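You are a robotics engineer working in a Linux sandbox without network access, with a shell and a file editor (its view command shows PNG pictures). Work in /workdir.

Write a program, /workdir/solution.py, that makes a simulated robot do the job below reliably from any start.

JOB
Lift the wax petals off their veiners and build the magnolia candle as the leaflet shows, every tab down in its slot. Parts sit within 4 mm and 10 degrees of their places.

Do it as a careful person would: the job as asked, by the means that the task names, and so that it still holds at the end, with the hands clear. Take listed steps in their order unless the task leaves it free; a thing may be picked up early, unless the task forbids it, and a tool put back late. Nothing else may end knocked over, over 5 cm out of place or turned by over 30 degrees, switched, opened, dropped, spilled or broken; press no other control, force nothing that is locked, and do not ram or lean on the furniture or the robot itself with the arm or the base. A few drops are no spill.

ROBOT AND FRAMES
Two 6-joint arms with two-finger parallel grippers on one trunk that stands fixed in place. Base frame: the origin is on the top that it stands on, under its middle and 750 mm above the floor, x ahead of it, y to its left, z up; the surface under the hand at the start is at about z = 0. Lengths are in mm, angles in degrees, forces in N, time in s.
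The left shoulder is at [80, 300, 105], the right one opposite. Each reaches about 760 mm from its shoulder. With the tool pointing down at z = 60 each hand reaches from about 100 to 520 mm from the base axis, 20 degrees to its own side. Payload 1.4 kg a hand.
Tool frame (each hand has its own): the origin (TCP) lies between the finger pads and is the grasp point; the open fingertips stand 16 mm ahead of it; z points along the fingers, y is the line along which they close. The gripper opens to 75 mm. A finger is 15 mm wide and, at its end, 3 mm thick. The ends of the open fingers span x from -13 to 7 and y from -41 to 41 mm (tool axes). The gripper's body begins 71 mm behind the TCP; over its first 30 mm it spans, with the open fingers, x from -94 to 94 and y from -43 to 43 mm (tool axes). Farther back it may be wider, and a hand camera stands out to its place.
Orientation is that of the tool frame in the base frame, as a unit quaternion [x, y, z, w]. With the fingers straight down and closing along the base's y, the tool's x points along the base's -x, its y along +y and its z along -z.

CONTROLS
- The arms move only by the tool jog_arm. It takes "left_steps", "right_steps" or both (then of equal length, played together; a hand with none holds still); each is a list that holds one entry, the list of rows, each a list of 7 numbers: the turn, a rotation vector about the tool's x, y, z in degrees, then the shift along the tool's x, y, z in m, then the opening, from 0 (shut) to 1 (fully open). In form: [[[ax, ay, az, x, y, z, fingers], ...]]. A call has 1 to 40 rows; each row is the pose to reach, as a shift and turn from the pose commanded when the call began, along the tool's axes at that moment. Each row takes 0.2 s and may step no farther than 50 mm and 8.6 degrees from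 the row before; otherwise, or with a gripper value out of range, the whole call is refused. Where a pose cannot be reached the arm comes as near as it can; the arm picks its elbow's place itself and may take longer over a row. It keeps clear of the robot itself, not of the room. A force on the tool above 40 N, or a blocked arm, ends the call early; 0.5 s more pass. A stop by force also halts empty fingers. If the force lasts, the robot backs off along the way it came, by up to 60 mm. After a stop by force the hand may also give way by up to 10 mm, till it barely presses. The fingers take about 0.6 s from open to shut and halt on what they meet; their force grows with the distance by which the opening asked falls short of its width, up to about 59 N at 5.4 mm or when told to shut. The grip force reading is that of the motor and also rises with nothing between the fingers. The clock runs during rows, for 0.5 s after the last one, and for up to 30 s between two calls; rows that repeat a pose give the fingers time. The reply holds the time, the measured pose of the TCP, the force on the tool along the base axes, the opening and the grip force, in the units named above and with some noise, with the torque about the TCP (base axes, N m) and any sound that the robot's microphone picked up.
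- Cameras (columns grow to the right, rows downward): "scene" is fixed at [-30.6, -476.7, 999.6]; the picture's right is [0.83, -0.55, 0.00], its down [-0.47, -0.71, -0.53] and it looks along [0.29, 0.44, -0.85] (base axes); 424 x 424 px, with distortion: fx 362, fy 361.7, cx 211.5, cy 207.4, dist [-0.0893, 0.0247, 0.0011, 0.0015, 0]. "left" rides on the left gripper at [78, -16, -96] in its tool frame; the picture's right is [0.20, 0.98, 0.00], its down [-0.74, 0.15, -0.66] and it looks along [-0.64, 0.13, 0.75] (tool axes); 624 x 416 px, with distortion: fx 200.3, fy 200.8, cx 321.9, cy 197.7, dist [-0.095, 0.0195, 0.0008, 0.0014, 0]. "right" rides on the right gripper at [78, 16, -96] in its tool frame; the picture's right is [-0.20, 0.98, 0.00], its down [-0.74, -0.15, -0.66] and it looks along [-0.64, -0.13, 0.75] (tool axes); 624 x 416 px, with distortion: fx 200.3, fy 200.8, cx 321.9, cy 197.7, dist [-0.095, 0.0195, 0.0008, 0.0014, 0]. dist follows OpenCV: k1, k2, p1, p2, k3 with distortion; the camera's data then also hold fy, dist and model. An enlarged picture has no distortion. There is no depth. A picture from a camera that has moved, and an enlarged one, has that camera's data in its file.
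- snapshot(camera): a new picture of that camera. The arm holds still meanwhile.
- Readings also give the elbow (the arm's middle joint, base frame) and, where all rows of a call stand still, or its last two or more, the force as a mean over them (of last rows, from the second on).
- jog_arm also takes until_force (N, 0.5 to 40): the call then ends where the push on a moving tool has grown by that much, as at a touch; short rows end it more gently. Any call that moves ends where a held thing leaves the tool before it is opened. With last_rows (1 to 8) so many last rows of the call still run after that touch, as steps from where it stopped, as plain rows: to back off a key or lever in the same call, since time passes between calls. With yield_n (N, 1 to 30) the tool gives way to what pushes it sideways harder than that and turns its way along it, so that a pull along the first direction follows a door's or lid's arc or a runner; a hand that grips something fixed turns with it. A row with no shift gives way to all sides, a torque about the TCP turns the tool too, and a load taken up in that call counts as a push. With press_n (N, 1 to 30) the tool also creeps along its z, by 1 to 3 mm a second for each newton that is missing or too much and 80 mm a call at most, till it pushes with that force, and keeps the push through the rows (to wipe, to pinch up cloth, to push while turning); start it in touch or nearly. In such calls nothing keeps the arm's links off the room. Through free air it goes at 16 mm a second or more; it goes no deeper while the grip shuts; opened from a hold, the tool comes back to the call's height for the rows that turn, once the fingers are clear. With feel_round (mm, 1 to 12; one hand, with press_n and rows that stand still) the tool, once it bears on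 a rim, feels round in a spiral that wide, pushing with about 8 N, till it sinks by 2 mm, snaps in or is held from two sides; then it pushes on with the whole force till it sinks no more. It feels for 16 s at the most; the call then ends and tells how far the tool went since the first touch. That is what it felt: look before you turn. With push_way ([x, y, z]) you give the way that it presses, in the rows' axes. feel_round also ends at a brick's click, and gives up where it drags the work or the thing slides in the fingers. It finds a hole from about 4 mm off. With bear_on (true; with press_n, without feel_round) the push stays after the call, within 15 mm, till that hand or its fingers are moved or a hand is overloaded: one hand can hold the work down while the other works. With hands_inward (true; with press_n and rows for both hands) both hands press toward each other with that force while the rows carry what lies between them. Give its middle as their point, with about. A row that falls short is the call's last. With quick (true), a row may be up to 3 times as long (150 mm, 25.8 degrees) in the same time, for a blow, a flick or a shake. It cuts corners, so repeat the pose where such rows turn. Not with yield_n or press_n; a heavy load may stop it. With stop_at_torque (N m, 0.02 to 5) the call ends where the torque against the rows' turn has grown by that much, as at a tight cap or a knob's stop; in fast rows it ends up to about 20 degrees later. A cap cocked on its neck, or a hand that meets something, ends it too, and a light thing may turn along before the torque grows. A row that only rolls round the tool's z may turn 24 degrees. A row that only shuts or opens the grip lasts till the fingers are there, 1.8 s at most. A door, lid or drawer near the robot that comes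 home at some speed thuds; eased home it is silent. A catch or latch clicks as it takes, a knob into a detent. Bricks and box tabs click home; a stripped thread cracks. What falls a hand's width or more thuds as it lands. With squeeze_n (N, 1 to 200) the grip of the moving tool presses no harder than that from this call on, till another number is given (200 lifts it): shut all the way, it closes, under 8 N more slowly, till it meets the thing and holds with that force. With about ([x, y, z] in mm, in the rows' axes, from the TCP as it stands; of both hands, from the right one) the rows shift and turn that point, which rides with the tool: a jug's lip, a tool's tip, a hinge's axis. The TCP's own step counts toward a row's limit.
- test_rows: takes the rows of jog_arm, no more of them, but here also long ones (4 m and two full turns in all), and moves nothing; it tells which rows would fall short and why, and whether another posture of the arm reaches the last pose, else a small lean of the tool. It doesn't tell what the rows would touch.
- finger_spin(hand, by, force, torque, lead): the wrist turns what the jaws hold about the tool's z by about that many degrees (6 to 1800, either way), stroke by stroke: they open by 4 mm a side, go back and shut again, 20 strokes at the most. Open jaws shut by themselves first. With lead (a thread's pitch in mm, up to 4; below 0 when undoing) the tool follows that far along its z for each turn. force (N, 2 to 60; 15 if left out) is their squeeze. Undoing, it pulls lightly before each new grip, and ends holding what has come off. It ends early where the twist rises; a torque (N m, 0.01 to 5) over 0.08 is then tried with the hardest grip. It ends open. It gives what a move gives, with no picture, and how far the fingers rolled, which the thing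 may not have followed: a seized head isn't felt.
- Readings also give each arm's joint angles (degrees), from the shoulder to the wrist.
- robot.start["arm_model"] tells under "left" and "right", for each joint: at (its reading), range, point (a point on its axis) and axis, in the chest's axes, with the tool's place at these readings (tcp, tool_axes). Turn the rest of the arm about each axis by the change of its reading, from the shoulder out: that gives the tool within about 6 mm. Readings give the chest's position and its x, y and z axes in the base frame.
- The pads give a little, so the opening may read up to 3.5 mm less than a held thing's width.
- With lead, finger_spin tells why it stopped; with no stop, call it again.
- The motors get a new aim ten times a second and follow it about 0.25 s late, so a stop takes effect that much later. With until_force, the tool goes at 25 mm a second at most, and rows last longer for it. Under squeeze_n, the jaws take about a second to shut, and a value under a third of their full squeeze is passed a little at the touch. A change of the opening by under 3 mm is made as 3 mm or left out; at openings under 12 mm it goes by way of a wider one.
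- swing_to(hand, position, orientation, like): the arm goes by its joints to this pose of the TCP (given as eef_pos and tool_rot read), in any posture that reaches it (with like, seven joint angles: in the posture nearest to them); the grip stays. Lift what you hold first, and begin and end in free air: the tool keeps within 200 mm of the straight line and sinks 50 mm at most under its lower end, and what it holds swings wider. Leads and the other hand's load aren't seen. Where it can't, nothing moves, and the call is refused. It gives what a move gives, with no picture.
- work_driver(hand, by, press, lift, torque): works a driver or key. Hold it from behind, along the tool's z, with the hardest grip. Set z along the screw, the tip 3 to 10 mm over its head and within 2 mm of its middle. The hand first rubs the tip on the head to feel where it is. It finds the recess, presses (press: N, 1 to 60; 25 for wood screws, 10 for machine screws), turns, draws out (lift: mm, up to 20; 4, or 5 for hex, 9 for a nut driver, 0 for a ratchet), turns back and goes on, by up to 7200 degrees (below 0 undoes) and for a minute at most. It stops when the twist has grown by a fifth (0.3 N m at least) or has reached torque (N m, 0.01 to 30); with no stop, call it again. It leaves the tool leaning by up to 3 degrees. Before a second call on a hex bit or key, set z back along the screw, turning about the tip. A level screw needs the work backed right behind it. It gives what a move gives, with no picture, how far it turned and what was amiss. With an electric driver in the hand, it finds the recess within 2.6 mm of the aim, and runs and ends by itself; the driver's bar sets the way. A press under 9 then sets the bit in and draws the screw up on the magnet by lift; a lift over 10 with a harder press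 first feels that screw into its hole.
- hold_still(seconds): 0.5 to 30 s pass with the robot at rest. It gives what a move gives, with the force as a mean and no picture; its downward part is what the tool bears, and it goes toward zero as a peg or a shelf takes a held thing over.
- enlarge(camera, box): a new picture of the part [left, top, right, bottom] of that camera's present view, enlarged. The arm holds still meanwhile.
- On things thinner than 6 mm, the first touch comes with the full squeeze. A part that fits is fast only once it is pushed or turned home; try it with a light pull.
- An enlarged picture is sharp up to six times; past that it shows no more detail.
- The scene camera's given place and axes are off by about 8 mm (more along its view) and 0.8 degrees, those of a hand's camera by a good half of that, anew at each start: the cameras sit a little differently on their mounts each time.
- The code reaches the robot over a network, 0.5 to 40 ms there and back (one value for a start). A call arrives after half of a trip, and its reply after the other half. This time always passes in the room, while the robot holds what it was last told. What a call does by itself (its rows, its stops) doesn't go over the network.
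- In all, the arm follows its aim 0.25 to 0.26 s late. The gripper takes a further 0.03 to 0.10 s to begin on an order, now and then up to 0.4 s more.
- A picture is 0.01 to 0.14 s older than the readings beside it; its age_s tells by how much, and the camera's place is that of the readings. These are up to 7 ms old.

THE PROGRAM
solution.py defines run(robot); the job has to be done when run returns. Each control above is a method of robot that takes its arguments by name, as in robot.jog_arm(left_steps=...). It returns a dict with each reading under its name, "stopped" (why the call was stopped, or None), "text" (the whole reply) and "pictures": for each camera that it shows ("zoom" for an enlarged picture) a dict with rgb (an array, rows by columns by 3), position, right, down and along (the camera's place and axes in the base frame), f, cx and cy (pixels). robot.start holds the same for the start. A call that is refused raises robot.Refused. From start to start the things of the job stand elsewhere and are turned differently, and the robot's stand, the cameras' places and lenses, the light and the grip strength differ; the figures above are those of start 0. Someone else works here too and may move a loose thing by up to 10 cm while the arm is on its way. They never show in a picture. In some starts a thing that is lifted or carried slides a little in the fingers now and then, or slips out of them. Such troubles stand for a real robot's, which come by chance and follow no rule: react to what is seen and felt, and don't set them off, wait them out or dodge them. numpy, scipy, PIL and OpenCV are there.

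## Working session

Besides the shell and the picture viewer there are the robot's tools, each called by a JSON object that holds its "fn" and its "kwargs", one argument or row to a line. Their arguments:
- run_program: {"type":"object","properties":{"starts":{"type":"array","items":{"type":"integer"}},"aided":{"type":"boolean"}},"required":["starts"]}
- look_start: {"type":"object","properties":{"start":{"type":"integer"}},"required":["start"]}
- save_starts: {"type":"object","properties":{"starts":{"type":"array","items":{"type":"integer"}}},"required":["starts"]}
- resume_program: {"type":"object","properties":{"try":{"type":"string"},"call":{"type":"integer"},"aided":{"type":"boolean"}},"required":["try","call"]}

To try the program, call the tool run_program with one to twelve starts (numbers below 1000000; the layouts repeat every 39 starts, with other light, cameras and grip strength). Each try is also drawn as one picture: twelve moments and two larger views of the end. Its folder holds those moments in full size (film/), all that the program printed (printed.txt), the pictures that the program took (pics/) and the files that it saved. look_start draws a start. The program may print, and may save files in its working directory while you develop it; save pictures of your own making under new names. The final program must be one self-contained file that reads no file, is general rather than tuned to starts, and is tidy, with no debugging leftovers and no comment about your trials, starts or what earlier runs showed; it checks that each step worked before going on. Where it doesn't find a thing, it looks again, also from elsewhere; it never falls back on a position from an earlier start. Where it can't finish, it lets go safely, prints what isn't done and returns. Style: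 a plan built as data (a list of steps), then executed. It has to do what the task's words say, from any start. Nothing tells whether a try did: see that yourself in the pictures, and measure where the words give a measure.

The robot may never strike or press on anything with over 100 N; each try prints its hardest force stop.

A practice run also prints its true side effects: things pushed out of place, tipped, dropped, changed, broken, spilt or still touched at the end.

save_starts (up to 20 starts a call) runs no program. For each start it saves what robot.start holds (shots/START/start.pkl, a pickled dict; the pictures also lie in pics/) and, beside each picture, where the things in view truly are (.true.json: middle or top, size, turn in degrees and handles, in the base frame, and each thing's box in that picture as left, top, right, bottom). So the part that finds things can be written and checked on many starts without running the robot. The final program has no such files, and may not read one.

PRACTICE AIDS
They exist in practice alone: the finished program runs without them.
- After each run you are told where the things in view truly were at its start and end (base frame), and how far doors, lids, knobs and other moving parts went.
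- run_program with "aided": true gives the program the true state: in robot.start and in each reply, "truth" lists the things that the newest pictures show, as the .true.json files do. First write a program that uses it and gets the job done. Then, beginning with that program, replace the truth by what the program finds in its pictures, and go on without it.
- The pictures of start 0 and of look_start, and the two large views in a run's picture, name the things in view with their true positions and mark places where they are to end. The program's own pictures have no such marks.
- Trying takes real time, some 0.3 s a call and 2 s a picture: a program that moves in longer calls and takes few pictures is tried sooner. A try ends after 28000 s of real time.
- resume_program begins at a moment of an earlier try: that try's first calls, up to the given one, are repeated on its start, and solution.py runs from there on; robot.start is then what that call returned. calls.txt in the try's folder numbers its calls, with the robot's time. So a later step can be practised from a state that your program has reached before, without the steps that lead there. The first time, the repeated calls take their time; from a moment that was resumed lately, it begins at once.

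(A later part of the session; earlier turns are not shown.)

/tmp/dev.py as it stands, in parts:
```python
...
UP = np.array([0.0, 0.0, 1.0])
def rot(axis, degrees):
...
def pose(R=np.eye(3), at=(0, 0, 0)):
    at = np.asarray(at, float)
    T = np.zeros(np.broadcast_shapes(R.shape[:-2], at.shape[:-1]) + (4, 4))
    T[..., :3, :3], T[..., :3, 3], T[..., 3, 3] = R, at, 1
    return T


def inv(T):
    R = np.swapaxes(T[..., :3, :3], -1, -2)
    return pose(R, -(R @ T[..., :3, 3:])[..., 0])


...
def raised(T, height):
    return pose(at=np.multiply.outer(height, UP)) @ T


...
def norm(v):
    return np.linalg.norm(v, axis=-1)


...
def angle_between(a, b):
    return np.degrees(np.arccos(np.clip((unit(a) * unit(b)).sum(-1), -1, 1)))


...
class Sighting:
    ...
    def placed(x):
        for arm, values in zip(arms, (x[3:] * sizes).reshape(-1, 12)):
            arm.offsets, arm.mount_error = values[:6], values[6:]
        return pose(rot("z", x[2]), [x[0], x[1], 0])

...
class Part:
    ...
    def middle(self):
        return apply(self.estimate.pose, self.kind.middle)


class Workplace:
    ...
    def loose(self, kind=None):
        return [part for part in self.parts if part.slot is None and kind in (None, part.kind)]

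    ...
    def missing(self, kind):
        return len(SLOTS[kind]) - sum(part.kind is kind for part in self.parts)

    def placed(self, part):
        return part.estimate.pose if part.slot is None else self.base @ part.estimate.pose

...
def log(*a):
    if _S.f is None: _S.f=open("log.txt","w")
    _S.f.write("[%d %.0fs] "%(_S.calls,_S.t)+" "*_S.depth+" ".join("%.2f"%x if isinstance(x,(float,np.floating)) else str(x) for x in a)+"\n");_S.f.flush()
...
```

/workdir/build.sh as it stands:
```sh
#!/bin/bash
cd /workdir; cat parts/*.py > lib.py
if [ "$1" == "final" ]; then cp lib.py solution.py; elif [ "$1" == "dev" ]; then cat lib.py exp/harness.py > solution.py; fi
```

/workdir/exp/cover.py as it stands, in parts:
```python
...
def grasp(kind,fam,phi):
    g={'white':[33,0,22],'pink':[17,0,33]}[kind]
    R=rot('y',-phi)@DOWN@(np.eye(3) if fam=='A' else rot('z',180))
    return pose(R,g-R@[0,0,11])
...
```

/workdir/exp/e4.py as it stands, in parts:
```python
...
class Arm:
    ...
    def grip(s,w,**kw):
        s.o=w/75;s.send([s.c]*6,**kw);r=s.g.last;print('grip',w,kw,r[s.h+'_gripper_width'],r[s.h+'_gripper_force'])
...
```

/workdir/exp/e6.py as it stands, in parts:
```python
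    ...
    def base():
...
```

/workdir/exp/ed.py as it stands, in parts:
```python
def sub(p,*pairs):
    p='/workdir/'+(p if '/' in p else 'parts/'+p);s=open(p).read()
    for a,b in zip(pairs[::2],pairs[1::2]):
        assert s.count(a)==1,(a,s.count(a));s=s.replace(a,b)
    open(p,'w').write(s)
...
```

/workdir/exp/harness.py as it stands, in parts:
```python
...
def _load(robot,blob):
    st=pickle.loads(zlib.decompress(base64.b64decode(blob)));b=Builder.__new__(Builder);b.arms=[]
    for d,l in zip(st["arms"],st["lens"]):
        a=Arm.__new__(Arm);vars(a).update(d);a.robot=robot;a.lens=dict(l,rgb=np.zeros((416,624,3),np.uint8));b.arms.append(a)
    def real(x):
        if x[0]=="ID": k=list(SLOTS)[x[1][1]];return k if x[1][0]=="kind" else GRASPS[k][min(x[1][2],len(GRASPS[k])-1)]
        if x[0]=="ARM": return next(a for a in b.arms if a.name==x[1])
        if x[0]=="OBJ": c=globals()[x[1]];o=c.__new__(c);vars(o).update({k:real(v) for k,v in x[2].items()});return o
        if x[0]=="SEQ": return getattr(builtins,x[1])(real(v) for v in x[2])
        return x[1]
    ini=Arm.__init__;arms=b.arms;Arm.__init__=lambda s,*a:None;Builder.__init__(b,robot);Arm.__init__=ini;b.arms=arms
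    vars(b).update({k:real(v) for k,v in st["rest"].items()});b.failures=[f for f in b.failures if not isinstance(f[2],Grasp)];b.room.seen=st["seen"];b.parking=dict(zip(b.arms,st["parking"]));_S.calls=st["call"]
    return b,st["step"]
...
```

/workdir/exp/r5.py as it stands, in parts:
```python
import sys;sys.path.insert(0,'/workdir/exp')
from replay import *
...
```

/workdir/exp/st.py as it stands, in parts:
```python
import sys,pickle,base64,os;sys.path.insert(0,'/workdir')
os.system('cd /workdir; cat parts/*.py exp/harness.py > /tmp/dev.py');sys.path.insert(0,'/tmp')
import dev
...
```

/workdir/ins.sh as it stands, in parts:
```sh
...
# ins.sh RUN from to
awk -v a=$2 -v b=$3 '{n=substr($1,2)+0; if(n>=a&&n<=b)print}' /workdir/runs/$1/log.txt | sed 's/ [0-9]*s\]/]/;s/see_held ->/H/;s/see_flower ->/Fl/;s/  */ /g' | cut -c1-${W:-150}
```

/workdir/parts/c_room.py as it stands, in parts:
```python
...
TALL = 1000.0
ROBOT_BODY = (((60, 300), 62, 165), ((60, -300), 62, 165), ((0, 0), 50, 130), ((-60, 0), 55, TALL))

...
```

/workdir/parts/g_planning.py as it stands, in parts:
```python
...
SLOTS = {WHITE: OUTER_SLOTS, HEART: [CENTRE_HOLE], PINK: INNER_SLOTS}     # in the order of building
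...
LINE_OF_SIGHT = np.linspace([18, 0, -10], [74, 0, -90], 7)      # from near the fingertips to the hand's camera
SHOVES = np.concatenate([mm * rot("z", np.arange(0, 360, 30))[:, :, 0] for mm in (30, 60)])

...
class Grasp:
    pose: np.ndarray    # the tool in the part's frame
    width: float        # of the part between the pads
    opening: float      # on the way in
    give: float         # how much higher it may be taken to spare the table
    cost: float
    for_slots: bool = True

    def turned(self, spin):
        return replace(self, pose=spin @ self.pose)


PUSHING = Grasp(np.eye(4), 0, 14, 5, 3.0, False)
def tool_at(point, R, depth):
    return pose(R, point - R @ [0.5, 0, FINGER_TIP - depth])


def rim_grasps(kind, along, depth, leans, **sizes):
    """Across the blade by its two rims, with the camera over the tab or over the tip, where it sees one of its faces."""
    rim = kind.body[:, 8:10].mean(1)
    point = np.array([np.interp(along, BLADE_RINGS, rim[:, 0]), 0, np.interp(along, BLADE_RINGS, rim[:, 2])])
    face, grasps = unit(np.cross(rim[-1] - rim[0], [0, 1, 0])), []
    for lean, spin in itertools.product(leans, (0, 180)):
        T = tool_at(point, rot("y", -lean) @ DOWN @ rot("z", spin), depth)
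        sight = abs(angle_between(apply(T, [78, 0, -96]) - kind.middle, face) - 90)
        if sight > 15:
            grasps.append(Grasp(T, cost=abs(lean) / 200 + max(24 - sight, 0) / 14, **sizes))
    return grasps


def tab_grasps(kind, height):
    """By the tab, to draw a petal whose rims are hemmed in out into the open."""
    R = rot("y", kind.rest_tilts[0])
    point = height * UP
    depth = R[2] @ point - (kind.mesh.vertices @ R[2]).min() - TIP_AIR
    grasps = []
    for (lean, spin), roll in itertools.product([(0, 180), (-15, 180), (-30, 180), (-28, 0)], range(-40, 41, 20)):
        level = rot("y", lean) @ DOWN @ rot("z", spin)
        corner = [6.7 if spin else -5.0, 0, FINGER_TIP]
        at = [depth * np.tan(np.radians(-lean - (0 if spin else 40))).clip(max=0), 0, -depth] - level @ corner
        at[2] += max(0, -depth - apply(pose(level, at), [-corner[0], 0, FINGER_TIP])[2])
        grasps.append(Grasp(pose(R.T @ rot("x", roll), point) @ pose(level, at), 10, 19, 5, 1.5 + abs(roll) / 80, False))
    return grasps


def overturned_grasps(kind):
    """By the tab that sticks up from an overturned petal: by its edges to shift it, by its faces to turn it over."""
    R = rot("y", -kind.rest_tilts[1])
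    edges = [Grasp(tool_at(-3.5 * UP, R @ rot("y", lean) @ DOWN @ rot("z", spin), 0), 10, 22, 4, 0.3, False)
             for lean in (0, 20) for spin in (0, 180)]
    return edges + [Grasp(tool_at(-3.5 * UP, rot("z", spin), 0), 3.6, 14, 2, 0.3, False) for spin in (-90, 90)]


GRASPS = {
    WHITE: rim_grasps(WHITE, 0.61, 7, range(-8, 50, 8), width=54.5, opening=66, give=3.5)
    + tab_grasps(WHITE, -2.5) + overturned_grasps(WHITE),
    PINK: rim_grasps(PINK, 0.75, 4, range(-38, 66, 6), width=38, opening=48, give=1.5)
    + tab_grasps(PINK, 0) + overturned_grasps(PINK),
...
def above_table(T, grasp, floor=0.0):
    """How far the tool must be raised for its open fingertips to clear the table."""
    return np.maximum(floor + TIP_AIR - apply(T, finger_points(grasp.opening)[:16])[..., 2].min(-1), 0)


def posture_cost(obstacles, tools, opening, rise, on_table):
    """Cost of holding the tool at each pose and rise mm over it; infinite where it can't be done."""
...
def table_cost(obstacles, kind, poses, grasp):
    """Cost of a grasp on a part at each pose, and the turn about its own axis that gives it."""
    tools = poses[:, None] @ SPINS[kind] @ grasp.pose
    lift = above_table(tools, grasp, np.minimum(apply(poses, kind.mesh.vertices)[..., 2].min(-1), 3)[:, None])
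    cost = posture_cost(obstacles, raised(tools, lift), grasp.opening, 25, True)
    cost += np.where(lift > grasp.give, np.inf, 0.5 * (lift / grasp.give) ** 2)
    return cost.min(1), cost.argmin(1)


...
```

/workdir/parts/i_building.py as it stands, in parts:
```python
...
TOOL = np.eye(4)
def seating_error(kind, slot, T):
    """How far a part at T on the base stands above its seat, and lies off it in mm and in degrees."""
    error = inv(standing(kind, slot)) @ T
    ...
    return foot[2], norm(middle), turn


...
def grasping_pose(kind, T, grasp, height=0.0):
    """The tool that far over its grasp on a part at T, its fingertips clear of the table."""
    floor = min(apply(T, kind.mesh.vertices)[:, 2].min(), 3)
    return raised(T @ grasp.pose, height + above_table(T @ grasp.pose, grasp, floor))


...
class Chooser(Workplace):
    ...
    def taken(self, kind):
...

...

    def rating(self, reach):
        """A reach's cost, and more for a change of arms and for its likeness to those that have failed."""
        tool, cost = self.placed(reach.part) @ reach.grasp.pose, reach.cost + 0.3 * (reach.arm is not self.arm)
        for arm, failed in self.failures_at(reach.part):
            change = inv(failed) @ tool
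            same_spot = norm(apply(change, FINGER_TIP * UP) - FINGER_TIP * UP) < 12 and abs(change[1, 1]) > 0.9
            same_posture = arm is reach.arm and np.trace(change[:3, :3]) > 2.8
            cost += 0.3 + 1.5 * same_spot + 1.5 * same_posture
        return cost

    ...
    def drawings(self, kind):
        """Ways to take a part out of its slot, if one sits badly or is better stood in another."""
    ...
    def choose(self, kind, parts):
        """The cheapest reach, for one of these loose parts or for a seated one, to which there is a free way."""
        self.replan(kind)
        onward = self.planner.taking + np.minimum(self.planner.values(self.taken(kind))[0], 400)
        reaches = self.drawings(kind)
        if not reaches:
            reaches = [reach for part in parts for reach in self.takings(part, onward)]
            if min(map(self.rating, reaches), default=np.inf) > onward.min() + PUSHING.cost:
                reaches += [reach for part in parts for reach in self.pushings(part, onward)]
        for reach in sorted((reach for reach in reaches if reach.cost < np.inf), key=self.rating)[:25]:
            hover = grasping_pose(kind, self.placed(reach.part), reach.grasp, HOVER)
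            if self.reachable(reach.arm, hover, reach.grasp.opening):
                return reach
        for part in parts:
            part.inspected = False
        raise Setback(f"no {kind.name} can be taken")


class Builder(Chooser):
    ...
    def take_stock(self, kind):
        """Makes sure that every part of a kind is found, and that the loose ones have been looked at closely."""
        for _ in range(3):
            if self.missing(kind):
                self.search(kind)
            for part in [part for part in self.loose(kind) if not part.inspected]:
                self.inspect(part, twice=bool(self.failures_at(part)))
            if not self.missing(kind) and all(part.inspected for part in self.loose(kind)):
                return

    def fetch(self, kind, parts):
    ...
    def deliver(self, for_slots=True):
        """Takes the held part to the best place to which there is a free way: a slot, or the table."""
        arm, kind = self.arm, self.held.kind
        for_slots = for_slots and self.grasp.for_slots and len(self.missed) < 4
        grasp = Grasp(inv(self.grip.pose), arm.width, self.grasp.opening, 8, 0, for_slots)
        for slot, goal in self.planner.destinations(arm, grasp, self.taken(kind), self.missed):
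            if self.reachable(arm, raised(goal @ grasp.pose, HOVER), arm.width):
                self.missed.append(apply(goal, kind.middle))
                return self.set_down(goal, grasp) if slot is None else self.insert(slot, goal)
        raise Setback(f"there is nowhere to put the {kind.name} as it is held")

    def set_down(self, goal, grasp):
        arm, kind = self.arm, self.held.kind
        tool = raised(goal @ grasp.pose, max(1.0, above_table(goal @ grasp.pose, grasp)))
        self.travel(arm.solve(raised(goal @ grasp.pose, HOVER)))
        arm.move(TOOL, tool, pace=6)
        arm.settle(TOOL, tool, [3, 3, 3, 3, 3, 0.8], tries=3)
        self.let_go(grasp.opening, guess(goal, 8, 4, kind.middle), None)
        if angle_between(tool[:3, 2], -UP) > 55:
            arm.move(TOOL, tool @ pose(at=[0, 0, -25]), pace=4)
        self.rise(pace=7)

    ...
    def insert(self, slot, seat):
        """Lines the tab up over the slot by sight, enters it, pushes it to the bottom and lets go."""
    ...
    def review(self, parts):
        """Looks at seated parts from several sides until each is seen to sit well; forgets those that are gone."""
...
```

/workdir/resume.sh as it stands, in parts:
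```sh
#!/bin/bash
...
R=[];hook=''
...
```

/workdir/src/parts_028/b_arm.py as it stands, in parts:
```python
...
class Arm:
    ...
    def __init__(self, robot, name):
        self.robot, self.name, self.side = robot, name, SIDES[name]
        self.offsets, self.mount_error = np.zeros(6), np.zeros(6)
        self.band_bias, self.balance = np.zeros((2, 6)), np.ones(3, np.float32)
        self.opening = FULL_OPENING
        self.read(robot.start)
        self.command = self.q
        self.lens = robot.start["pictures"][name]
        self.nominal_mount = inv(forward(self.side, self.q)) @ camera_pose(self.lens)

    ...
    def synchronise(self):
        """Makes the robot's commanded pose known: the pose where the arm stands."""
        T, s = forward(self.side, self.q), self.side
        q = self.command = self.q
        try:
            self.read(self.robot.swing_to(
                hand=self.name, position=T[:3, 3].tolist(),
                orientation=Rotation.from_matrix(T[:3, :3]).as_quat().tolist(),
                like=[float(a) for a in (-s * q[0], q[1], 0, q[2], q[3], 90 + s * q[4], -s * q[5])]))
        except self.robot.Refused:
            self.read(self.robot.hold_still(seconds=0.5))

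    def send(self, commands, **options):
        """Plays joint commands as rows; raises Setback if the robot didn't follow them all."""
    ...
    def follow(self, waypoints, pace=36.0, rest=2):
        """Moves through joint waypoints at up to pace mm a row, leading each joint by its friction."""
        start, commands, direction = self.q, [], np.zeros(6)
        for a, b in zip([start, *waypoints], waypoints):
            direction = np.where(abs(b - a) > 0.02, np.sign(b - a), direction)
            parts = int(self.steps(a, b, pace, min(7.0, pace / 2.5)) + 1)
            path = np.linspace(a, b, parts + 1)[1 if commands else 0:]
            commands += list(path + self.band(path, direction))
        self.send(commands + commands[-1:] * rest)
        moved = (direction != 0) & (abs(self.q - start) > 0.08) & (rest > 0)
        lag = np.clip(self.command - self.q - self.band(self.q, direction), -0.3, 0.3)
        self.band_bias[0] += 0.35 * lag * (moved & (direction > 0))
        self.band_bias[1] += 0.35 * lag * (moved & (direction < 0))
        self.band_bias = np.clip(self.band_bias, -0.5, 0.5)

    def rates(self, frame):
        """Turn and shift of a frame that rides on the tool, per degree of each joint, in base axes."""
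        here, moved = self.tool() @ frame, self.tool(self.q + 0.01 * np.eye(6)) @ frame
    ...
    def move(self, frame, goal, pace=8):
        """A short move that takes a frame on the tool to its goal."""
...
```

```bash
cd /workdir/exp && cat > /tmp/e2.py <<'EOF'
import sys;sys.path.insert(0,'/workdir/exp')
from ed import *
sub('b_arm.py','''        self.command = self.q
        self.lens''','''        self.command, self.in_step = self.q, False
        self.lens''',
'''        """Makes the robot's commanded pose known: the pose where the arm stands."""''','''        """Makes the robot's commanded pose known: the pose where the arm stands. If it can't, the next move will."""''',
'''-s * q[5])]))
        except self.robot.Refused:
''','''-s * q[5])]))
            self.in_step = True
        except self.robot.Refused:
            self.in_step = False
''',
'''        self.band_bias = np.clip(self.band_bias, -0.5, 0.5)
''','''        self.band_bias = np.clip(self.band_bias, -0.5, 0.5)
        if not self.in_step:
            self.synchronise()
''')
sub('c_room.py','((60, 300), 62, 165), ((60, -300), 62, 165)','((60, 300), 72, 165), ((60, -300), 72, 165)')
sub('g_planning.py','''    for_slots: bool = True

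''','''    for_slots: bool = True
    endwise: bool = False       # the fingers come and go along their length, not from above

''',
'def rim_grasps(kind, along, depth, leans, **sizes):','def rim_grasps(kind, along, depths, leans, **sizes):',
'''rot("z", spin), depth)
        sight''','''rot("z", spin), np.interp(lean, (-24, 16), depths))
        sight''',
'0.61, 7, range','0.61, (7, 7), range','0.75, 4, range','0.75, (8, 4), range',
'range(-40, 41, 20)):','(-20, 0, 20)):',
'''        grasps.append(Grasp(pose(R.T @ rot("x", roll), point) @ pose(level, at), 10, 19, 5, 1.5 + abs(roll) / 80, False))
''','''        T = pose(R.T @ rot("x", roll), point) @ pose(level, at)
        grasps.append(Grasp(T, 10, 19, 5 if spin else 2, 1.5 + abs(roll) / 40, False))
''',
'''    return edges + [Grasp(tool_at(-3.5 * UP, rot("z", spin), 0), 3.6, 14, 2, 0.3, False) for spin in (-90, 90)]''',
'''    faces = [Grasp(tool_at(-3.5 * UP, rot("z", spin), 0), 3.6, 14, 2, 0.3, False, True) for spin in (-90, 90)]
    return edges + faces''',
'''    cost += np.where(lift > grasp.give''','''    if grasp.endwise:
        cost += posture_cost(obstacles, tools @ WITHDRAWN, grasp.opening, 25, False)
    cost += np.where(lift > grasp.give''',
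'SHOVES = ','WITHDRAWN = pose(at=-50 * UP)\nSHOVES = ')
sub('i_building.py','''    """The tool that far over its grasp on a part at T, its fingertips clear of the table."""''','''    """The tool that far short of its grasp on a part at T, its fingertips clear of the table."""''',
'''    return raised(T @ grasp.pose, height + above_table(T @ grasp.pose, grasp, floor))
''','''    tool = raised(T @ grasp.pose, above_table(T @ grasp.pose, grasp, floor))
    return tool @ pose(at=-height * UP) if grasp.endwise else raised(tool, height)
''',
'''        grasp = Grasp(inv(self.grip.pose), arm.width, self.grasp.opening, 8, 0, for_slots)''','''        grasp = replace(self.grasp, pose=inv(self.grip.pose), width=arm.width, give=8, for_slots=for_slots)''',
'''        if angle_between(tool[:3, 2], -UP) > 55:
            arm.move(TOOL, tool @ pose(at=[0, 0, -25]), pace=4)''','''        if grasp.endwise:
            arm.move(TOOL, tool @ WITHDRAWN, pace=4)''',
'''        """A reach's cost, and more for a change of arms and for its likeness to those that have failed."""
        tool, cost = self.placed(reach.part) @ reach.grasp.pose, reach.cost + 0.3 * (reach.arm is not self.arm)
''','''        """A reach's cost: more for a change of arms and for likeness to those that failed, less if it frees the flower."""
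        tool = self.placed(reach.part) @ reach.grasp.pose
        cost = reach.cost + 0.3 * (reach.arm is not self.arm) - 8 * self.on_flower(reach.part)
''',
'''    def rating(self''','''    def on_flower(self, part):
        return part.slot is None and norm(part.middle[:2] - self.base[:2, 3]) < 75 and part.middle[2] > 16

    def rating(self''',
'''        reaches = self.drawings(kind)
''','''        reaches = [] if any(map(self.on_flower, parts)) else self.drawings(kind)
''',
'''            if min(map(self.rating, reaches), default=np.inf) > onward.min() + PUSHING.cost:
''','''            if any(map(self.on_flower, parts)) or min(map(self.rating, reaches), default=0) > onward.min() + PUSHING.cost:
''',
'''            if not self.missing(kind) and all(part.inspected for part in self.loose(kind)):
                return
''','''            for part in list(filter(self.on_flower, self.loose(kind))):
                self.assign_slot(part)
            if not self.missing(kind) and all(part.inspected for part in self.loose(kind)):
                return

    def assign_slot(self, part):
        """Takes a part that was found on the flower for seated, if its tab is in a free slot."""
        kind, T = part.kind, inv(self.base) @ part.estimate.pose
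        for slot in set(range(len(SLOTS[kind]))) - self.taken(kind):
            height, shift, turn = seating_error(kind, slot, T)
            if height < 9 and shift < 12 and turn < 15:
                part.slot, part.estimate.pose, part.inspected = slot, T, False
                return self.review([part])
''')
sub('exp/harness.py','''a.robot=robot;''','''a.robot=robot;a.in_step=True;''')
EOF
python3 /tmp/e2.py && cd .. && ./resume.sh 029_start0:492:200 029_start0:972:150 029_start7:340:140
```

```text
029_start0 [128, 163, 178, 198, 200, 207, 264, 291, 319, 348, 356, 377, 405, 438, 462, 492, 510, 544, 557, 580, 612, 626, 728, 847, 921, 936, 955, 976, 993, 1013, 1029, 1051, 1086] resume at call 492
029_start0 [128, 163, 178, 198, 200, 207, 264, 291, 319, 348, 356, 377, 405, 438, 462, 492, 510, 544, 557, 580, 612, 626, 728, 847, 921, 936, 955, 976, 993, 1013, 1029, 1051, 1086] resume at call 955
029_start7 [125, 152, 154, 158, 188, 208, 210, 233, 256, 274, 311, 321, 342, 372, 391, 410, 427, 447, 484, 494, 511, 530, 561, 592, 598, 681, 770, 777, 867, 885, 893, 905, 928, 965, 1000, 1032, 1045, 1080, 1094, 1100] resume at call 321
```

```bash
cd /workdir && ./resume.sh 029_start0:492:260 029_start0:976:130 029_start7:342:130 | cut -c1-12,200-
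```

```text
029_start0 [
029_start0 [
029_start7 [ 1080, 1094, 1100] resume at call 342
```

{"fn": "resume_program", "kwargs": {
  "try": "029_start0",
  "call": 492,
  "aided": true
}}

```text
start 0: the program ran to its end; ended at 1033 s after 160 calls; force stops 0; side effects: none; picture: runs/030_start0/film.png
truly, at the start (base frame, mm): large white petal middle [193.0, 114.0, 2.0], turned 24.0 degrees; large white petal middle [171.0, 290.0, 5.0], turned 96.0 degrees; large white petal middle [296.0, 485.0, 2.0], turned -126.0 degrees; large white petal middle [479.0, 293.0, 2.0], turned 84.0 degrees; large white petal middle [463.0, 111.0, 2.0], turned 150.0 degrees; small pink petal middle [456.0, -45.0, 2.0], turned -165.0 degrees; small pink petal middle [242.0, 24.0, 2.0], turned 12.0 degrees; small pink petal middle [253.0, -343.0, 2.0], turned 84.0 degrees; small pink petal middle [338.0, -51.0, 2.0], turned 81.0 degrees; small pink petal middle [153.0, -120.0, 2.0], turned 80.0 degrees; yellow candle heart middle [501.0, -409.0, 26.0], turned 30.0 degrees; peg block middle [395.0, -325.0, 8.0], turned -90.0 degrees; large casting veiner middle [399.0, 330.0, 19.0], turned 0.0 degrees; large casting veiner middle [399.0, 245.0, 19.0], turned 0.0 degrees; small casting veiner middle [392.0, -240.0, 22.0], turned 0.0 degrees; small casting veiner middle [267.0, -295.0, 22.0], turned 0.0 degrees
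truly, at the end (base frame, mm): large white petal middle [316.0, -14.0, 39.0], turned -108.0 degrees; large white petal middle [316.0, 103.0, 39.0], turned 108.0 degrees; large white petal middle [385.0, 81.0, 39.0], turned 36.0 degrees; large white petal middle [385.0, 9.0, 39.0], turned -36.0 degrees; large white petal middle [273.0, 45.0, 39.0], turned -180.0 degrees; small pink petal middle [306.0, 66.0, 52.0], turned 144.0 degrees; small pink petal middle [371.0, 45.0, 52.0], turned 0.0 degrees; small pink petal middle [346.0, 79.0, 52.0], turned 72.0 degrees; small pink petal middle [347.0, 11.0, 52.0], turned -72.0 degrees; small pink petal middle [306.0, 24.0, 52.0], turned -144.0 degrees; yellow candle heart middle [335.0, 45.0, 50.0], turned 92.0 degrees; large casting veiner middle [274.0, 385.0, 19.0], turned 0.0 degrees; large casting veiner middle [216.0, 300.0, 19.0], turned -14.0 degrees; small casting veiner middle [267.0, -295.0, 22.0], turned 0.0 degrees; large casting veiner middle [274.0, 215.0, 19.0], turned 0.0 degrees; large casting veiner middle [399.0, 330.0, 19.0], turned 0.0 degrees
The magnolia candle is built.
```

{"fn": "resume_program", "kwargs": {
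  "try": "029_start0",
  "call": 976,
  "aided": true
}}

```text
start 0: the program ran to its end; ended at 1637 s after 130 calls; force stops 0; side effects: mg small2 is still touched; picture: runs/031_start0/film.png
truly, at the start (base frame, mm): large white petal middle [193.0, 114.0, 2.0], turned 24.0 degrees; large white petal middle [171.0, 290.0, 5.0], turned 96.0 degrees; large white petal middle [296.0, 485.0, 2.0], turned -126.0 degrees; large white petal middle [479.0, 293.0, 2.0], turned 84.0 degrees; large white petal middle [463.0, 111.0, 2.0], turned 150.0 degrees; small pink petal middle [456.0, -45.0, 2.0], turned -165.0 degrees; small pink petal middle [242.0, 24.0, 2.0], turned 12.0 degrees; small pink petal middle [253.0, -343.0, 2.0], turned 84.0 degrees; small pink petal middle [338.0, -51.0, 2.0], turned 81.0 degrees; small pink petal middle [153.0, -120.0, 2.0], turned 80.0 degrees; yellow candle heart middle [501.0, -409.0, 26.0], turned 30.0 degrees; peg block middle [395.0, -325.0, 8.0], turned -90.0 degrees; large casting veiner middle [399.0, 330.0, 19.0], turned 0.0 degrees; large casting veiner middle [399.0, 245.0, 19.0], turned 0.0 degrees; small casting veiner middle [392.0, -240.0, 22.0], turned 0.0 degrees; small casting veiner middle [267.0, -295.0, 22.0], turned 0.0 degrees
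truly, at the end (base frame, mm): large white petal middle [317.0, -14.0, 39.0], turned -108.0 degrees; large white petal middle [316.0, 103.0, 39.0], turned 108.0 degrees; large white petal middle [385.0, 81.0, 38.0], turned 36.0 degrees; large white petal middle [384.0, 8.0, 39.0], turned -36.0 degrees; large white petal middle [274.0, 45.0, 39.0], turned -180.0 degrees; small pink petal middle [353.0, 95.0, 48.0], turned 73.0 degrees; small pink petal middle [382.0, 46.0, 47.0], turned 0.0 degrees; small pink petal middle [346.0, 77.0, 53.0], turned 72.0 degrees; small pink petal middle [306.0, 66.0, 52.0], turned 144.0 degrees; small pink petal middle [306.0, 24.0, 52.0], turned -144.0 degrees; yellow candle heart middle [335.0, 45.0, 50.0], turned 96.0 degrees; flower base middle [335.0, 45.0, 18.0], turned -90.0 degrees; large casting veiner middle [274.0, 215.0, 19.0], turned 0.0 degrees; large casting veiner middle [399.0, 245.0, 19.0], turned 0.0 degrees; small casting veiner middle [267.0, -125.0, 22.0], turned 0.0 degrees; large casting veiner middle [274.0, 385.0, 19.0], turned 0.0 degrees
py", line 1920, in look
    picture = self.see_flower(apply(self.arm.tool(), self.load()))
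  File "solution.py", line 2155, in g
    try: r=f(s,*a,**k)
           ~^^^^^^^^^^
  File "solution.py", line 1840, in see_flower
    picture = close_view(arm, np.r_[rim, also], 8)
  File "solution.py", line 839, in close_view
    reply = arm.robot.enlarge(camera=arm.name, box=[int(v) for v in np.r_[corner, corner + 2 * half]])
  File "solution.py", line 2135, in call
    if _S.calls>LIMIT: raise RuntimeError('call limit')
                       ^^^^^^^^^^^^^^^^^^^^^^^^^^^^^^^^
RuntimeError: call limit
```

{"fn": "resume_program", "kwargs": {
  "try": "029_start7",
  "call": 342,
  "aided": true
}}

```text
start 7: the program ran to its end; ended at 796 s after 130 calls; force stops 0; side effects: mg large3 is still touched; picture: runs/032_start7/film.png
truly, at the start (base frame, mm): large white petal middle [263.0, -11.0, 10.0], turned 90.0 degrees; large white petal middle [128.0, -112.0, 2.0], turned -155.0 degrees; large white petal middle [250.0, 206.0, 18.0], turned 49.0 degrees; large white petal middle [457.0, -242.0, 2.0], turned 74.0 degrees; large white petal middle [477.0, 197.0, 2.0], turned -70.0 degrees; small pink petal middle [186.0, -284.0, 2.0], turned -153.0 degrees; small pink petal middle [125.0, -431.0, 2.0], turned 63.0 degrees; small pink petal middle [170.0, -542.0, 2.0], turned -13.0 degrees; small pink petal middle [494.0, -525.0, 2.0], turned 116.0 degrees; small pink petal middle [448.0, -385.0, 2.0], turned -175.0 degrees; yellow candle heart middle [354.0, -579.0, 26.0], turned -129.0 degrees; small casting veiner middle [267.0, -495.0, 22.0], turned 0.0 degrees; large casting veiner middle [263.0, 217.0, 19.0], turned 28.0 degrees; large casting veiner middle [399.0, 130.0, 19.0], turned 0.0 degrees; small casting veiner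 middle [267.0, -410.0, 22.0], turned 0.0 degrees; large casting veiner middle [274.0, 100.0, 19.0], turned 0.0 degrees
truly, at the end (base frame, mm): large white petal middle [385.0, -191.0, 39.0], turned -36.0 degrees; large white petal middle [316.0, -97.0, 39.0], turned 108.0 degrees; large white petal middle [273.0, -155.0, 39.0], turned -180.0 degrees; large white petal middle [383.0, -117.0, 109.0], turned 36.0 degrees; large white petal middle [316.0, -213.0, 39.0], turned -108.0 degrees; small pink petal middle [194.0, -374.0, 2.0], turned 90.0 degrees; small pink petal middle [125.0, -431.0, 2.0], turned 63.0 degrees; small pink petal middle [170.0, -542.0, 2.0], turned -13.0 degrees; small pink petal middle [494.0, -525.0, 2.0], turned 116.0 degrees; small pink petal middle [448.0, -385.0, 2.0], turned -175.0 degrees; yellow candle heart middle [354.0, -579.0, 26.0], turned -129.0 degrees; flower base middle [335.0, -155.0, 18.0], turned -90.0 degrees; large casting veiner middle [292.0, 5.0, 19.0], turned 29.0 degrees; large casting veiner middle [399.0, 45.0, 19.0], turned 0.0 degrees; large casting veiner middle [271.0, 219.0, 19.0], turned 24.0 degrees; leaflet middle [629.0, -155.0, 133.0], turned -90.0 degrees
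^^^^^^^^^^^^^^^^^^^^^^^^^^^^^^^^^^^^^^^^^^^^^^^^^^^^^^^^^^^^^^^^^^^^^^^^
  File "solution.py", line 1375, in travel
    arm.follow(route)
    ~~~~~~~~~~^^^^^^^
  File "solution.py", line 252, in follow
    self.send(commands + commands[-1:] * rest)
    ~~~~~~~~~^^^^^^^^^^^^^^^^^^^^^^^^^^^^^^^^^
  File "solution.py", line 228, in send
    reply = self.robot.jog_arm(**{self.name + "_steps": [steps.tolist()]}, **options)
  File "solution.py", line 2135, in call
    if _S.calls>LIMIT: raise RuntimeError('call limit')
                       ^^^^^^^^^^^^^^^^^^^^^^^^^^^^^^^^
RuntimeError: call limit
```

```bash
cd /workdir && cat > ev.sh <<'EOF'
#!/bin/bash
# ev.sh RUN [from]: the main events
grep -h "choose\|refind\|PRINT\|set_down\|insert\|TEXT\|BAD\|review" /workdir/runs/$1/log.txt | awk -v a=${2:-0} -v b=${3:-9999} '{n=substr($1,2)+0; if(n>=a&&n<=b)print}' | sed 's/ [0-9]*s\]/]/;s/  */ /g;s/stopped short: stopped in row.*held thing/held thing/;s/; the commanded pose is now.*//;s/ petal//g;s/ at \[[^]]*\]//;s/choose ->/C/;s/\([0-9]\)\.[0-9]*\([] ]\)/\1\2/g' | cut -c1-${W:-130}
EOF
chmod +x ev.sh; for r in 030_start0 031_start0 032_start7; do echo == $r; ./ev.sh $r; done
```

```text
== 030_start0
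[493] C pink 1 [ 5 17 36] left B phi -38 side 0 cost 6 left 6.4
[506] insert 2 pink left B phi -38 side -0
[525] C pink None [161 219 9 ] left A phi 34 side 0 cost 4 left 4.0
[536] insert 0 pink left A phi 34 side -0
[553] C pink None [382 452 6] left B phi 58 side 0 cost 4 left 2.8
[562] set_down [168 51 7] yaw 60 tilt 59 roll 0.0
[571] C pink None [170 53 9 ] left A phi 34 side 0 cost 2 left 2.8
[580] insert 4 pink left A phi 34 side 1
[602] C pink None [ 264 -361 8] right B phi 60 side 0 TAB cost 4 left 1.5
[612] set_down [ 203 -204 7] yaw 120 tilt 59 roll 0.0
[619] C pink None [ 203 -205 8] right A phi 34 side 0 cost 1 left 1.5
[630] insert 1 pink right A phi 34 side -0
[648] review 11
[652] PRINT The magnolia candle is built.
== 031_start0
[982] review 1
[984] check_seated -> pink 1 0 [0 0 0] BAD true [351.0, 92.0, 47] yaw 77 tilt 42
[986] check_seated -> pink 1 0 [-0 0 0] BAD true [351.0, 92.0, 47] yaw 77 tilt 42
[988] check_seated -> pink 1 0 [-0 0 0] BAD true [351.0, 92.0, 47] yaw 77 tilt 42
[995] C pink None [351 26 41] right A phi 34 side 0 cost 0 left 5.6
[1007] insert 1 pink right A phi 35 side -0
[1030] C pink 1 [ 5 17 36] left B phi -38 side 0 cost 12 left 4.1
[1048] insert 2 pink left B phi -38 side -0
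[1068] C pink None [131 15 8] right A phi 34 side 0 cost 1 left 1.5
[1082] insert 1 pink right A phi 34 side 1
 return self.set_down(goal, grasp) if slot is None else self.insert(slot, goal)
 File "solution.py", line 1942, in insert
== 032_start7
[352] C white None [243 199 14] left B phi -152 side 0 TAB cost 7 left 2.2
[361] set_down [173 46 11] yaw 180 tilt -152 roll 0.0
[369] C white None [175 47 15] left B phi 180 side 0 TAB cost 6 left 2.2
[381] set_down [ 194 -165 62] yaw -90 tilt 97 roll 0.0
[397] C white None [191 -66 14] right B phi 0 side 0 cost 2 left 2.2
[408] insert 2 white right B phi 0 side -1
[429] C white None [ 472 -252 12] right B phi 42 side -22 PUSH [23 39 0 ] cost 9 left 1.1
[443] C white None [ 494 -233 12] right B phi 55 side -19 TAB cost 4 left 1.1
[454] set_down [ 206 -154 11] yaw 120 tilt 39 roll 0.0
[460] C white None [ 206 -154 13] right A phi 16 side 0 cost 1 left 1.1
[471] insert 0 white right A phi 16 side -1
 return self.set_down(goal, grasp) if slot is None else self.insert(slot, goal)
 File "solution.py", line 1936, in insert
```

```bash
cd /workdir && ls && wc -l parts/* && cat build.sh && cat parts/a_geometry* parts/b_arm*
```

```text
__pycache__
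build.sh
ev.sh
exp
ins.sh
lib.py
mont.py
parts
pics
plot.py
resume.sh
runs
shot.py
shots
show.py
solution.py
src
start0
v
   104 parts/a_geometry.py
   203 parts/b_arm.py
   164 parts/c_room.py
   169 parts/d_shapes.py
   157 parts/e_vision.py
   228 parts/f_finding.py
   272 parts/g_planning.py
   267 parts/h_workshop.py
   553 parts/i_building.py
  2117 total
#!/bin/bash
cd /workdir; cat parts/*.py > lib.py
if [ "$1" == "final" ]; then cp lib.py solution.py; elif [ "$1" == "dev" ]; then cat lib.py exp/harness.py > solution.py; fi
"""Builds the magnolia candle: white petals, then the heart, then pink petals.

The hand cameras fit shape models to the outlines that they see. That calibrates the arms on
the flower base, finds the parts, and measures each held part against its slot before it goes in.
Lengths are in mm and angles in degrees; a pose is a 4 x 4 matrix, a twist is (radians, mm).
"""
import functools
import itertools
from dataclasses import dataclass, replace

import cv2
import numpy as np
from scipy.interpolate import CubicSpline
from scipy.ndimage import gaussian_filter1d
from scipy.optimize import least_squares
from scipy.spatial.transform import Rotation

cv2.setNumThreads(1)


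class Setback(Exception):
    """A step went wrong in a way that a fresh look and another try may mend."""


# ---------------------------------------------------------------- geometry

DOWN = np.diag([-1.0, 1.0, -1.0])
UP = np.array([0.0, 0.0, 1.0])


def rot(axis, degrees):
    angle = np.radians(np.asarray(degrees, float))
    i = "xyz".index(axis)
    j, k = (i + 1) % 3, (i + 2) % 3
    R = np.zeros(angle.shape + (3, 3))
    R[..., i, i] = 1
    R[..., j, j] = R[..., k, k] = np.cos(angle)
    R[..., k, j] = np.sin(angle)
    R[..., j, k] = -R[..., k, j]
    return R


def pose(R=np.eye(3), at=(0, 0, 0)):
    at = np.asarray(at, float)
    T = np.zeros(np.broadcast_shapes(R.shape[:-2], at.shape[:-1]) + (4, 4))
    T[..., :3, :3], T[..., :3, 3], T[..., 3, 3] = R, at, 1
    return T


def inv(T):
    R = np.swapaxes(T[..., :3, :3], -1, -2)
    return pose(R, -(R @ T[..., :3, 3:])[..., 0])


def apply(T, points):
    """Maps one point or a list of points through one pose or a stack of poses."""
    points = np.asarray(points, float)
    if points.ndim == 1:
        return T[..., :3, :3] @ points + T[..., :3, 3]
    return points @ np.swapaxes(T[..., :3, :3], -1, -2) + T[..., None, :3, 3]


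def raised(T, height):
    return pose(at=np.multiply.outer(height, UP)) @ T


def from_twist(twist):
    return pose(Rotation.from_rotvec(twist[..., :3]).as_matrix(), twist[..., 3:])


def to_twist(T):
    return np.concatenate([Rotation.from_matrix(T[..., :3, :3]).as_rotvec(), T[..., :3, 3]], -1)


def adjoint(T):
    """Carries a twist from the frame T to the frame in which T is given."""
    R = T[:3, :3]
    return np.block([[R, np.zeros((3, 3))], [np.cross(T[:3, 3], R.T).T, R]])


def spread(degrees, mm):
    """Covariance of a twist, from its standard deviations."""
    return np.diag(np.r_[np.radians(degrees) * np.ones(3), mm * np.ones(3)] ** 2)


def norm(v):
    return np.linalg.norm(v, axis=-1)


def unit(v):
    return v / np.maximum(norm(v), 1e-9)[..., None]


def angle_between(a, b):
    return np.degrees(np.arccos(np.clip((unit(a) * unit(b)).sum(-1), -1, 1)))


def heading(T):
    return np.degrees(np.arctan2(T[..., 1, 0], T[..., 0, 0]))


def grid(*axes):
    """All combinations of the given values, one row each."""
    return np.stack(np.meshgrid(*axes, indexing="ij"), -1).reshape(-1, len(axes)).astype(float)


# ---------------------------------------------------------------- arms

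SIDES = {"left": 1.0, "right": -1.0}
UPPER_ARM, FOREARM, WRIST = 264.0, np.array([245.0, 0, 60]), 74.0
WRIST_TO_TCP = np.array([44.0, 0, 166.3])
JOINT_LOW = np.array([-140.0, -60, 2, -88, -75, -118])
JOINT_HIGH = np.array([140.0, 118, 170, 88, 75, 118])
FULL_OPENING = 75.0
JOINT_SCATTER = 0.12        # how far friction lets a joint stop from where it was sent
JOINT_SETS = np.array(list(itertools.product([False, True], repeat=6)))


def chain(side, q):
    """Elbow, wrist and tool pose at the joint angles q."""
    R = rot("z", q[..., 0])
    shoulder = [60, 300 * side, 105] + R @ [20, 0, 0]
    R = R @ rot("y", q[..., 1])
    elbow = shoulder + R @ [0, 0, UPPER_ARM]
    R = R @ rot("y", q[..., 2] - 90)
    wrist = elbow + R @ FOREARM
    R = R @ rot("y", q[..., 3] - 90)
    wrist = wrist - R @ [0, 0, WRIST]
    R = R @ rot("x", q[..., 4]) @ DOWN @ rot("z", q[..., 5])
    return elbow, wrist, pose(R, wrist + R @ WRIST_TO_TCP)


def forward(side, q):
    return chain(side, q)[2]


def inverse(side, T):
    """Joint angles for the tool pose T; NaN where it is out of reach."""
    x, y, z = np.moveaxis(apply(T, -WRIST_TO_TCP) - [60, 300 * side, 105], -1, 0)
    yaw = np.arctan2(y, x)
    Q = rot("z", -np.degrees(yaw)) @ T[..., :3, :3] @ DOWN
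    lean = np.arctan2(Q[..., 0, 2], Q[..., 2, 2])
    out, up = np.hypot(x, y) - 20 + WRIST * np.sin(lean), z + WRIST * np.cos(lean)
    forearm = norm(FOREARM)
    cosine = (out ** 2 + up ** 2 - UPPER_ARM ** 2 - forearm ** 2) / (2 * UPPER_ARM * forearm)
    bend = np.arccos(np.where(abs(cosine) <= 1, cosine, np.nan))
    lift = np.arctan2(out, up) - np.arctan2(forearm * np.sin(bend), UPPER_ARM + forearm * cosine)
    elbow = bend + np.arctan2(FOREARM[2], FOREARM[0])
    return np.degrees(np.stack([yaw, lift, elbow, lean + np.pi - lift - elbow,
                                np.arcsin(np.clip(-Q[..., 1, 2], -1, 1)),
                                -np.arctan2(Q[..., 1, 0], Q[..., 1, 1])], -1))


def margin(q):
    """Degrees left before the nearest joint limit."""
    return np.nan_to_num(np.minimum(q - JOINT_LOW, JOINT_HIGH - q).min(-1), nan=-99.0)


def camera_pose(data):
    return pose(np.c_[data["right"], data["down"], data["along"]], data["position"])


class Arm:
    """One arm. Joint angles are as the motors read them, poses are calibrated."""

    def __init__(self, robot, name):
        self.robot, self.name, self.side = robot, name, SIDES[name]
        self.offsets, self.mount_error = np.zeros(6), np.zeros(6)
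        self.band_bias, self.balance = np.zeros((2, 6)), np.ones(3, np.float32)
        self.opening = FULL_OPENING
        self.read(robot.start)
        self.command, self.in_step = self.q, False
        self.lens = robot.start["pictures"][name]
        self.nominal_mount = inv(forward(self.side, self.q)) @ camera_pose(self.lens)

    def read(self, reply):
        s, j = self.side, reply[self.name + "_joint angles"]
        q = np.array([-s * j[0], j[1], j[3], j[4], s * (j[5] - 90), -s * j[6]])
        tcp = forward(s, q)[:3, 3]
        J = (forward(s, q + 0.01 * np.eye(6))[:, :3, 3] - tcp) / 0.01
        self.q = q + J @ np.linalg.solve(J.T @ J + 4 * np.eye(3), reply[self.name + "_eef_pos"] - tcp)
        self.width = reply[self.name + "_gripper_width"]

    @property
    def mount(self):
        return self.nominal_mount @ from_twist(self.mount_error)

    def tool(self, q=None):
        return forward(self.side, (self.q if q is None else q) + self.offsets)

    def solve(self, T):
        return inverse(self.side, T) - self.offsets

    def band(self, q, direction):
        """How far the command must lead each joint for it to move against its friction."""
        reach = norm(chain(self.side, q)[1][..., :2] - [60, 300 * self.side])
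        half = np.zeros_like(q) + [0.36, 0, 0.75, 0.7, 0.65, 0.58]
        half[..., 1] = np.clip(0.1 + 0.0026 * reach, 0.5, 1.5)
        bias = self.band_bias
        return direction * (half + (bias[0] - bias[1]) / 2) + bias.mean(0)

    def synchronise(self):
        """Makes the robot's commanded pose known: the pose where the arm stands. If it can't, the next move will."""
        T, s = forward(self.side, self.q), self.side
        q = self.command = self.q
        try:
            self.read(self.robot.swing_to(
                hand=self.name, position=T[:3, 3].tolist(),
                orientation=Rotation.from_matrix(T[:3, :3]).as_quat().tolist(),
                like=[float(a) for a in (-s * q[0], q[1], 0, q[2], q[3], 90 + s * q[4], -s * q[5])]))
            self.in_step = True
        except self.robot.Refused:
            self.in_step = False
            self.read(self.robot.hold_still(seconds=0.5))

    def send(self, commands, **options):
        """Plays joint commands as rows; raises Setback if the robot didn't follow them all."""
        rows = []
        for a, b in zip([self.command, *commands], commands):
            parts = int(self.steps(a, b, 44, 8.0) + 1)
            rows += list(np.linspace(a, b, parts + 1)[1:])
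        for first in range(0, len(rows), 21):
            chunk = np.array(rows[first:first + 21])
            twists = to_twist(inv(forward(self.side, self.command)) @ forward(self.side, chunk))
            steps = np.c_[np.degrees(twists[:, :3]), twists[:, 3:] / 1000,
                          np.full(len(chunk), self.opening / FULL_OPENING)]
            try:
                reply = self.robot.jog_arm(**{self.name + "_steps": [steps.tolist()]}, **options)
            except self.robot.Refused as refusal:
                self.synchronise()
                raise Setback(f"a move was refused: {refusal}")
            self.read(reply)
            self.command = chunk[-1]
            if reply["stopped"] or "short by" in reply["text"]:
                self.synchronise()
                raise Setback(f"the {self.name} arm stopped short: {reply['stopped']}")

    def steps(self, a, b, mm, degrees):
        """Length of the joint move from a to b, in steps of at most the given size."""
        T = forward(self.side, np.linspace(a, b, 5))
        twists = to_twist(inv(T[:-1]) @ T[1:])
        return 4 * max(norm(twists[:, 3:]).max() / mm, np.degrees(norm(twists[:, :3])).max() / degrees)

    def follow(self, waypoints, pace=36.0, rest=2):
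        """Moves through joint waypoints at up to pace mm a row, leading each joint by its friction."""
        start, commands, direction = self.q, [], np.zeros(6)
        for a, b in zip([start, *waypoints], waypoints):
            direction = np.where(abs(b - a) > 0.02, np.sign(b - a), direction)
            parts = int(self.steps(a, b, pace, min(7.0, pace / 2.5)) + 1)
            path = np.linspace(a, b, parts + 1)[1 if commands else 0:]
            commands += list(path + self.band(path, direction))
        self.send(commands + commands[-1:] * rest)
        moved = (direction != 0) & (abs(self.q - start) > 0.08) & (rest > 0)
        lag = np.clip(self.command - self.q - self.band(self.q, direction), -0.3, 0.3)
        self.band_bias[0] += 0.35 * lag * (moved & (direction > 0))
        self.band_bias[1] += 0.35 * lag * (moved & (direction < 0))
        self.band_bias = np.clip(self.band_bias, -0.5, 0.5)
        if not self.in_step:
            self.synchronise()

    def rates(self, frame):
        """Turn and shift of a frame that rides on the tool, per degree of each joint, in base axes."""
        here, moved = self.tool() @ frame, self.tool(self.q + 0.01 * np.eye(6)) @ frame
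        turns = Rotation.from_matrix(moved[:, :3, :3] @ here[:3, :3].T).as_rotvec(degrees=True)
        return np.c_[turns, moved[:, :3, 3] - here[:3, 3]].T / 0.01

    def miss(self, frame, goal):
        """Turn (degrees) and shift that would bring a frame on the tool to its goal."""
        here = self.tool() @ frame
        turn = Rotation.from_matrix(goal[:3, :3] @ here[:3, :3].T).as_rotvec(degrees=True)
        return np.r_[turn, goal[:3, 3] - here[:3, 3]]

    def correction(self, frame, goal, tolerance):
        """The joint move that best mends the miss, given that every joint that moves adds scatter."""
        J, miss = self.rates(frame) / tolerance[:, None], self.miss(frame, goal) / tolerance
        sets = J * JOINT_SETS[:, None, :]
        moves = np.linalg.pinv(sets) @ miss
        moves = np.clip(self.q + moves, JOINT_LOW + 1.5, JOINT_HIGH - 1.5) - self.q
        cost = norm(moves @ J.T - miss) ** 2 + JOINT_SCATTER ** 2 * (sets ** 2).sum((1, 2))
        best = cost[1:].argmin() + 1
        return moves[best] * JOINT_SETS[best]

    def settle(self, frame, goal, tolerance, tries=6):
        """Nudges a frame on the tool to within tolerance (turns, then shifts) of its goal."""
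        tolerance, shove = np.asarray(tolerance, float), np.zeros(6)
        for _ in range(tries):
            if (abs(self.miss(frame, goal)) <= tolerance).all():
                return
            before, move = self.q, self.correction(frame, goal, tolerance)
            self.follow([before + move + np.sign(move) * (shove - 0.04) * (abs(move) > 0.04)], pace=6, rest=1)
            shove = np.where((abs(move) > 0.02) & (abs(self.q - before) < 0.04), shove + 0.1, 0)
            self.expect(frame, goal, 6)

    def expect(self, frame, goal, mm):
        if norm(self.miss(frame, goal)[3:]) > mm:
            raise Setback(f"something is in the {self.name} hand's way")

    def move(self, frame, goal, pace=8):
        """A short move that takes a frame on the tool to its goal."""
        q = self.solve(goal @ inv(frame))
        if margin(q) < -1.5:
            raise Setback(f"the {self.name} arm can't reach that pose")
        self.follow([np.clip(q, JOINT_LOW + 1.2, JOINT_HIGH - 1.2)], pace, rest=1)

    def set_fingers(self, opening, **options):
        self.opening = float(np.clip(opening, 0, FULL_OPENING))
        self.send([self.q + self.band(self.q, 0)] * 6, **options)
```

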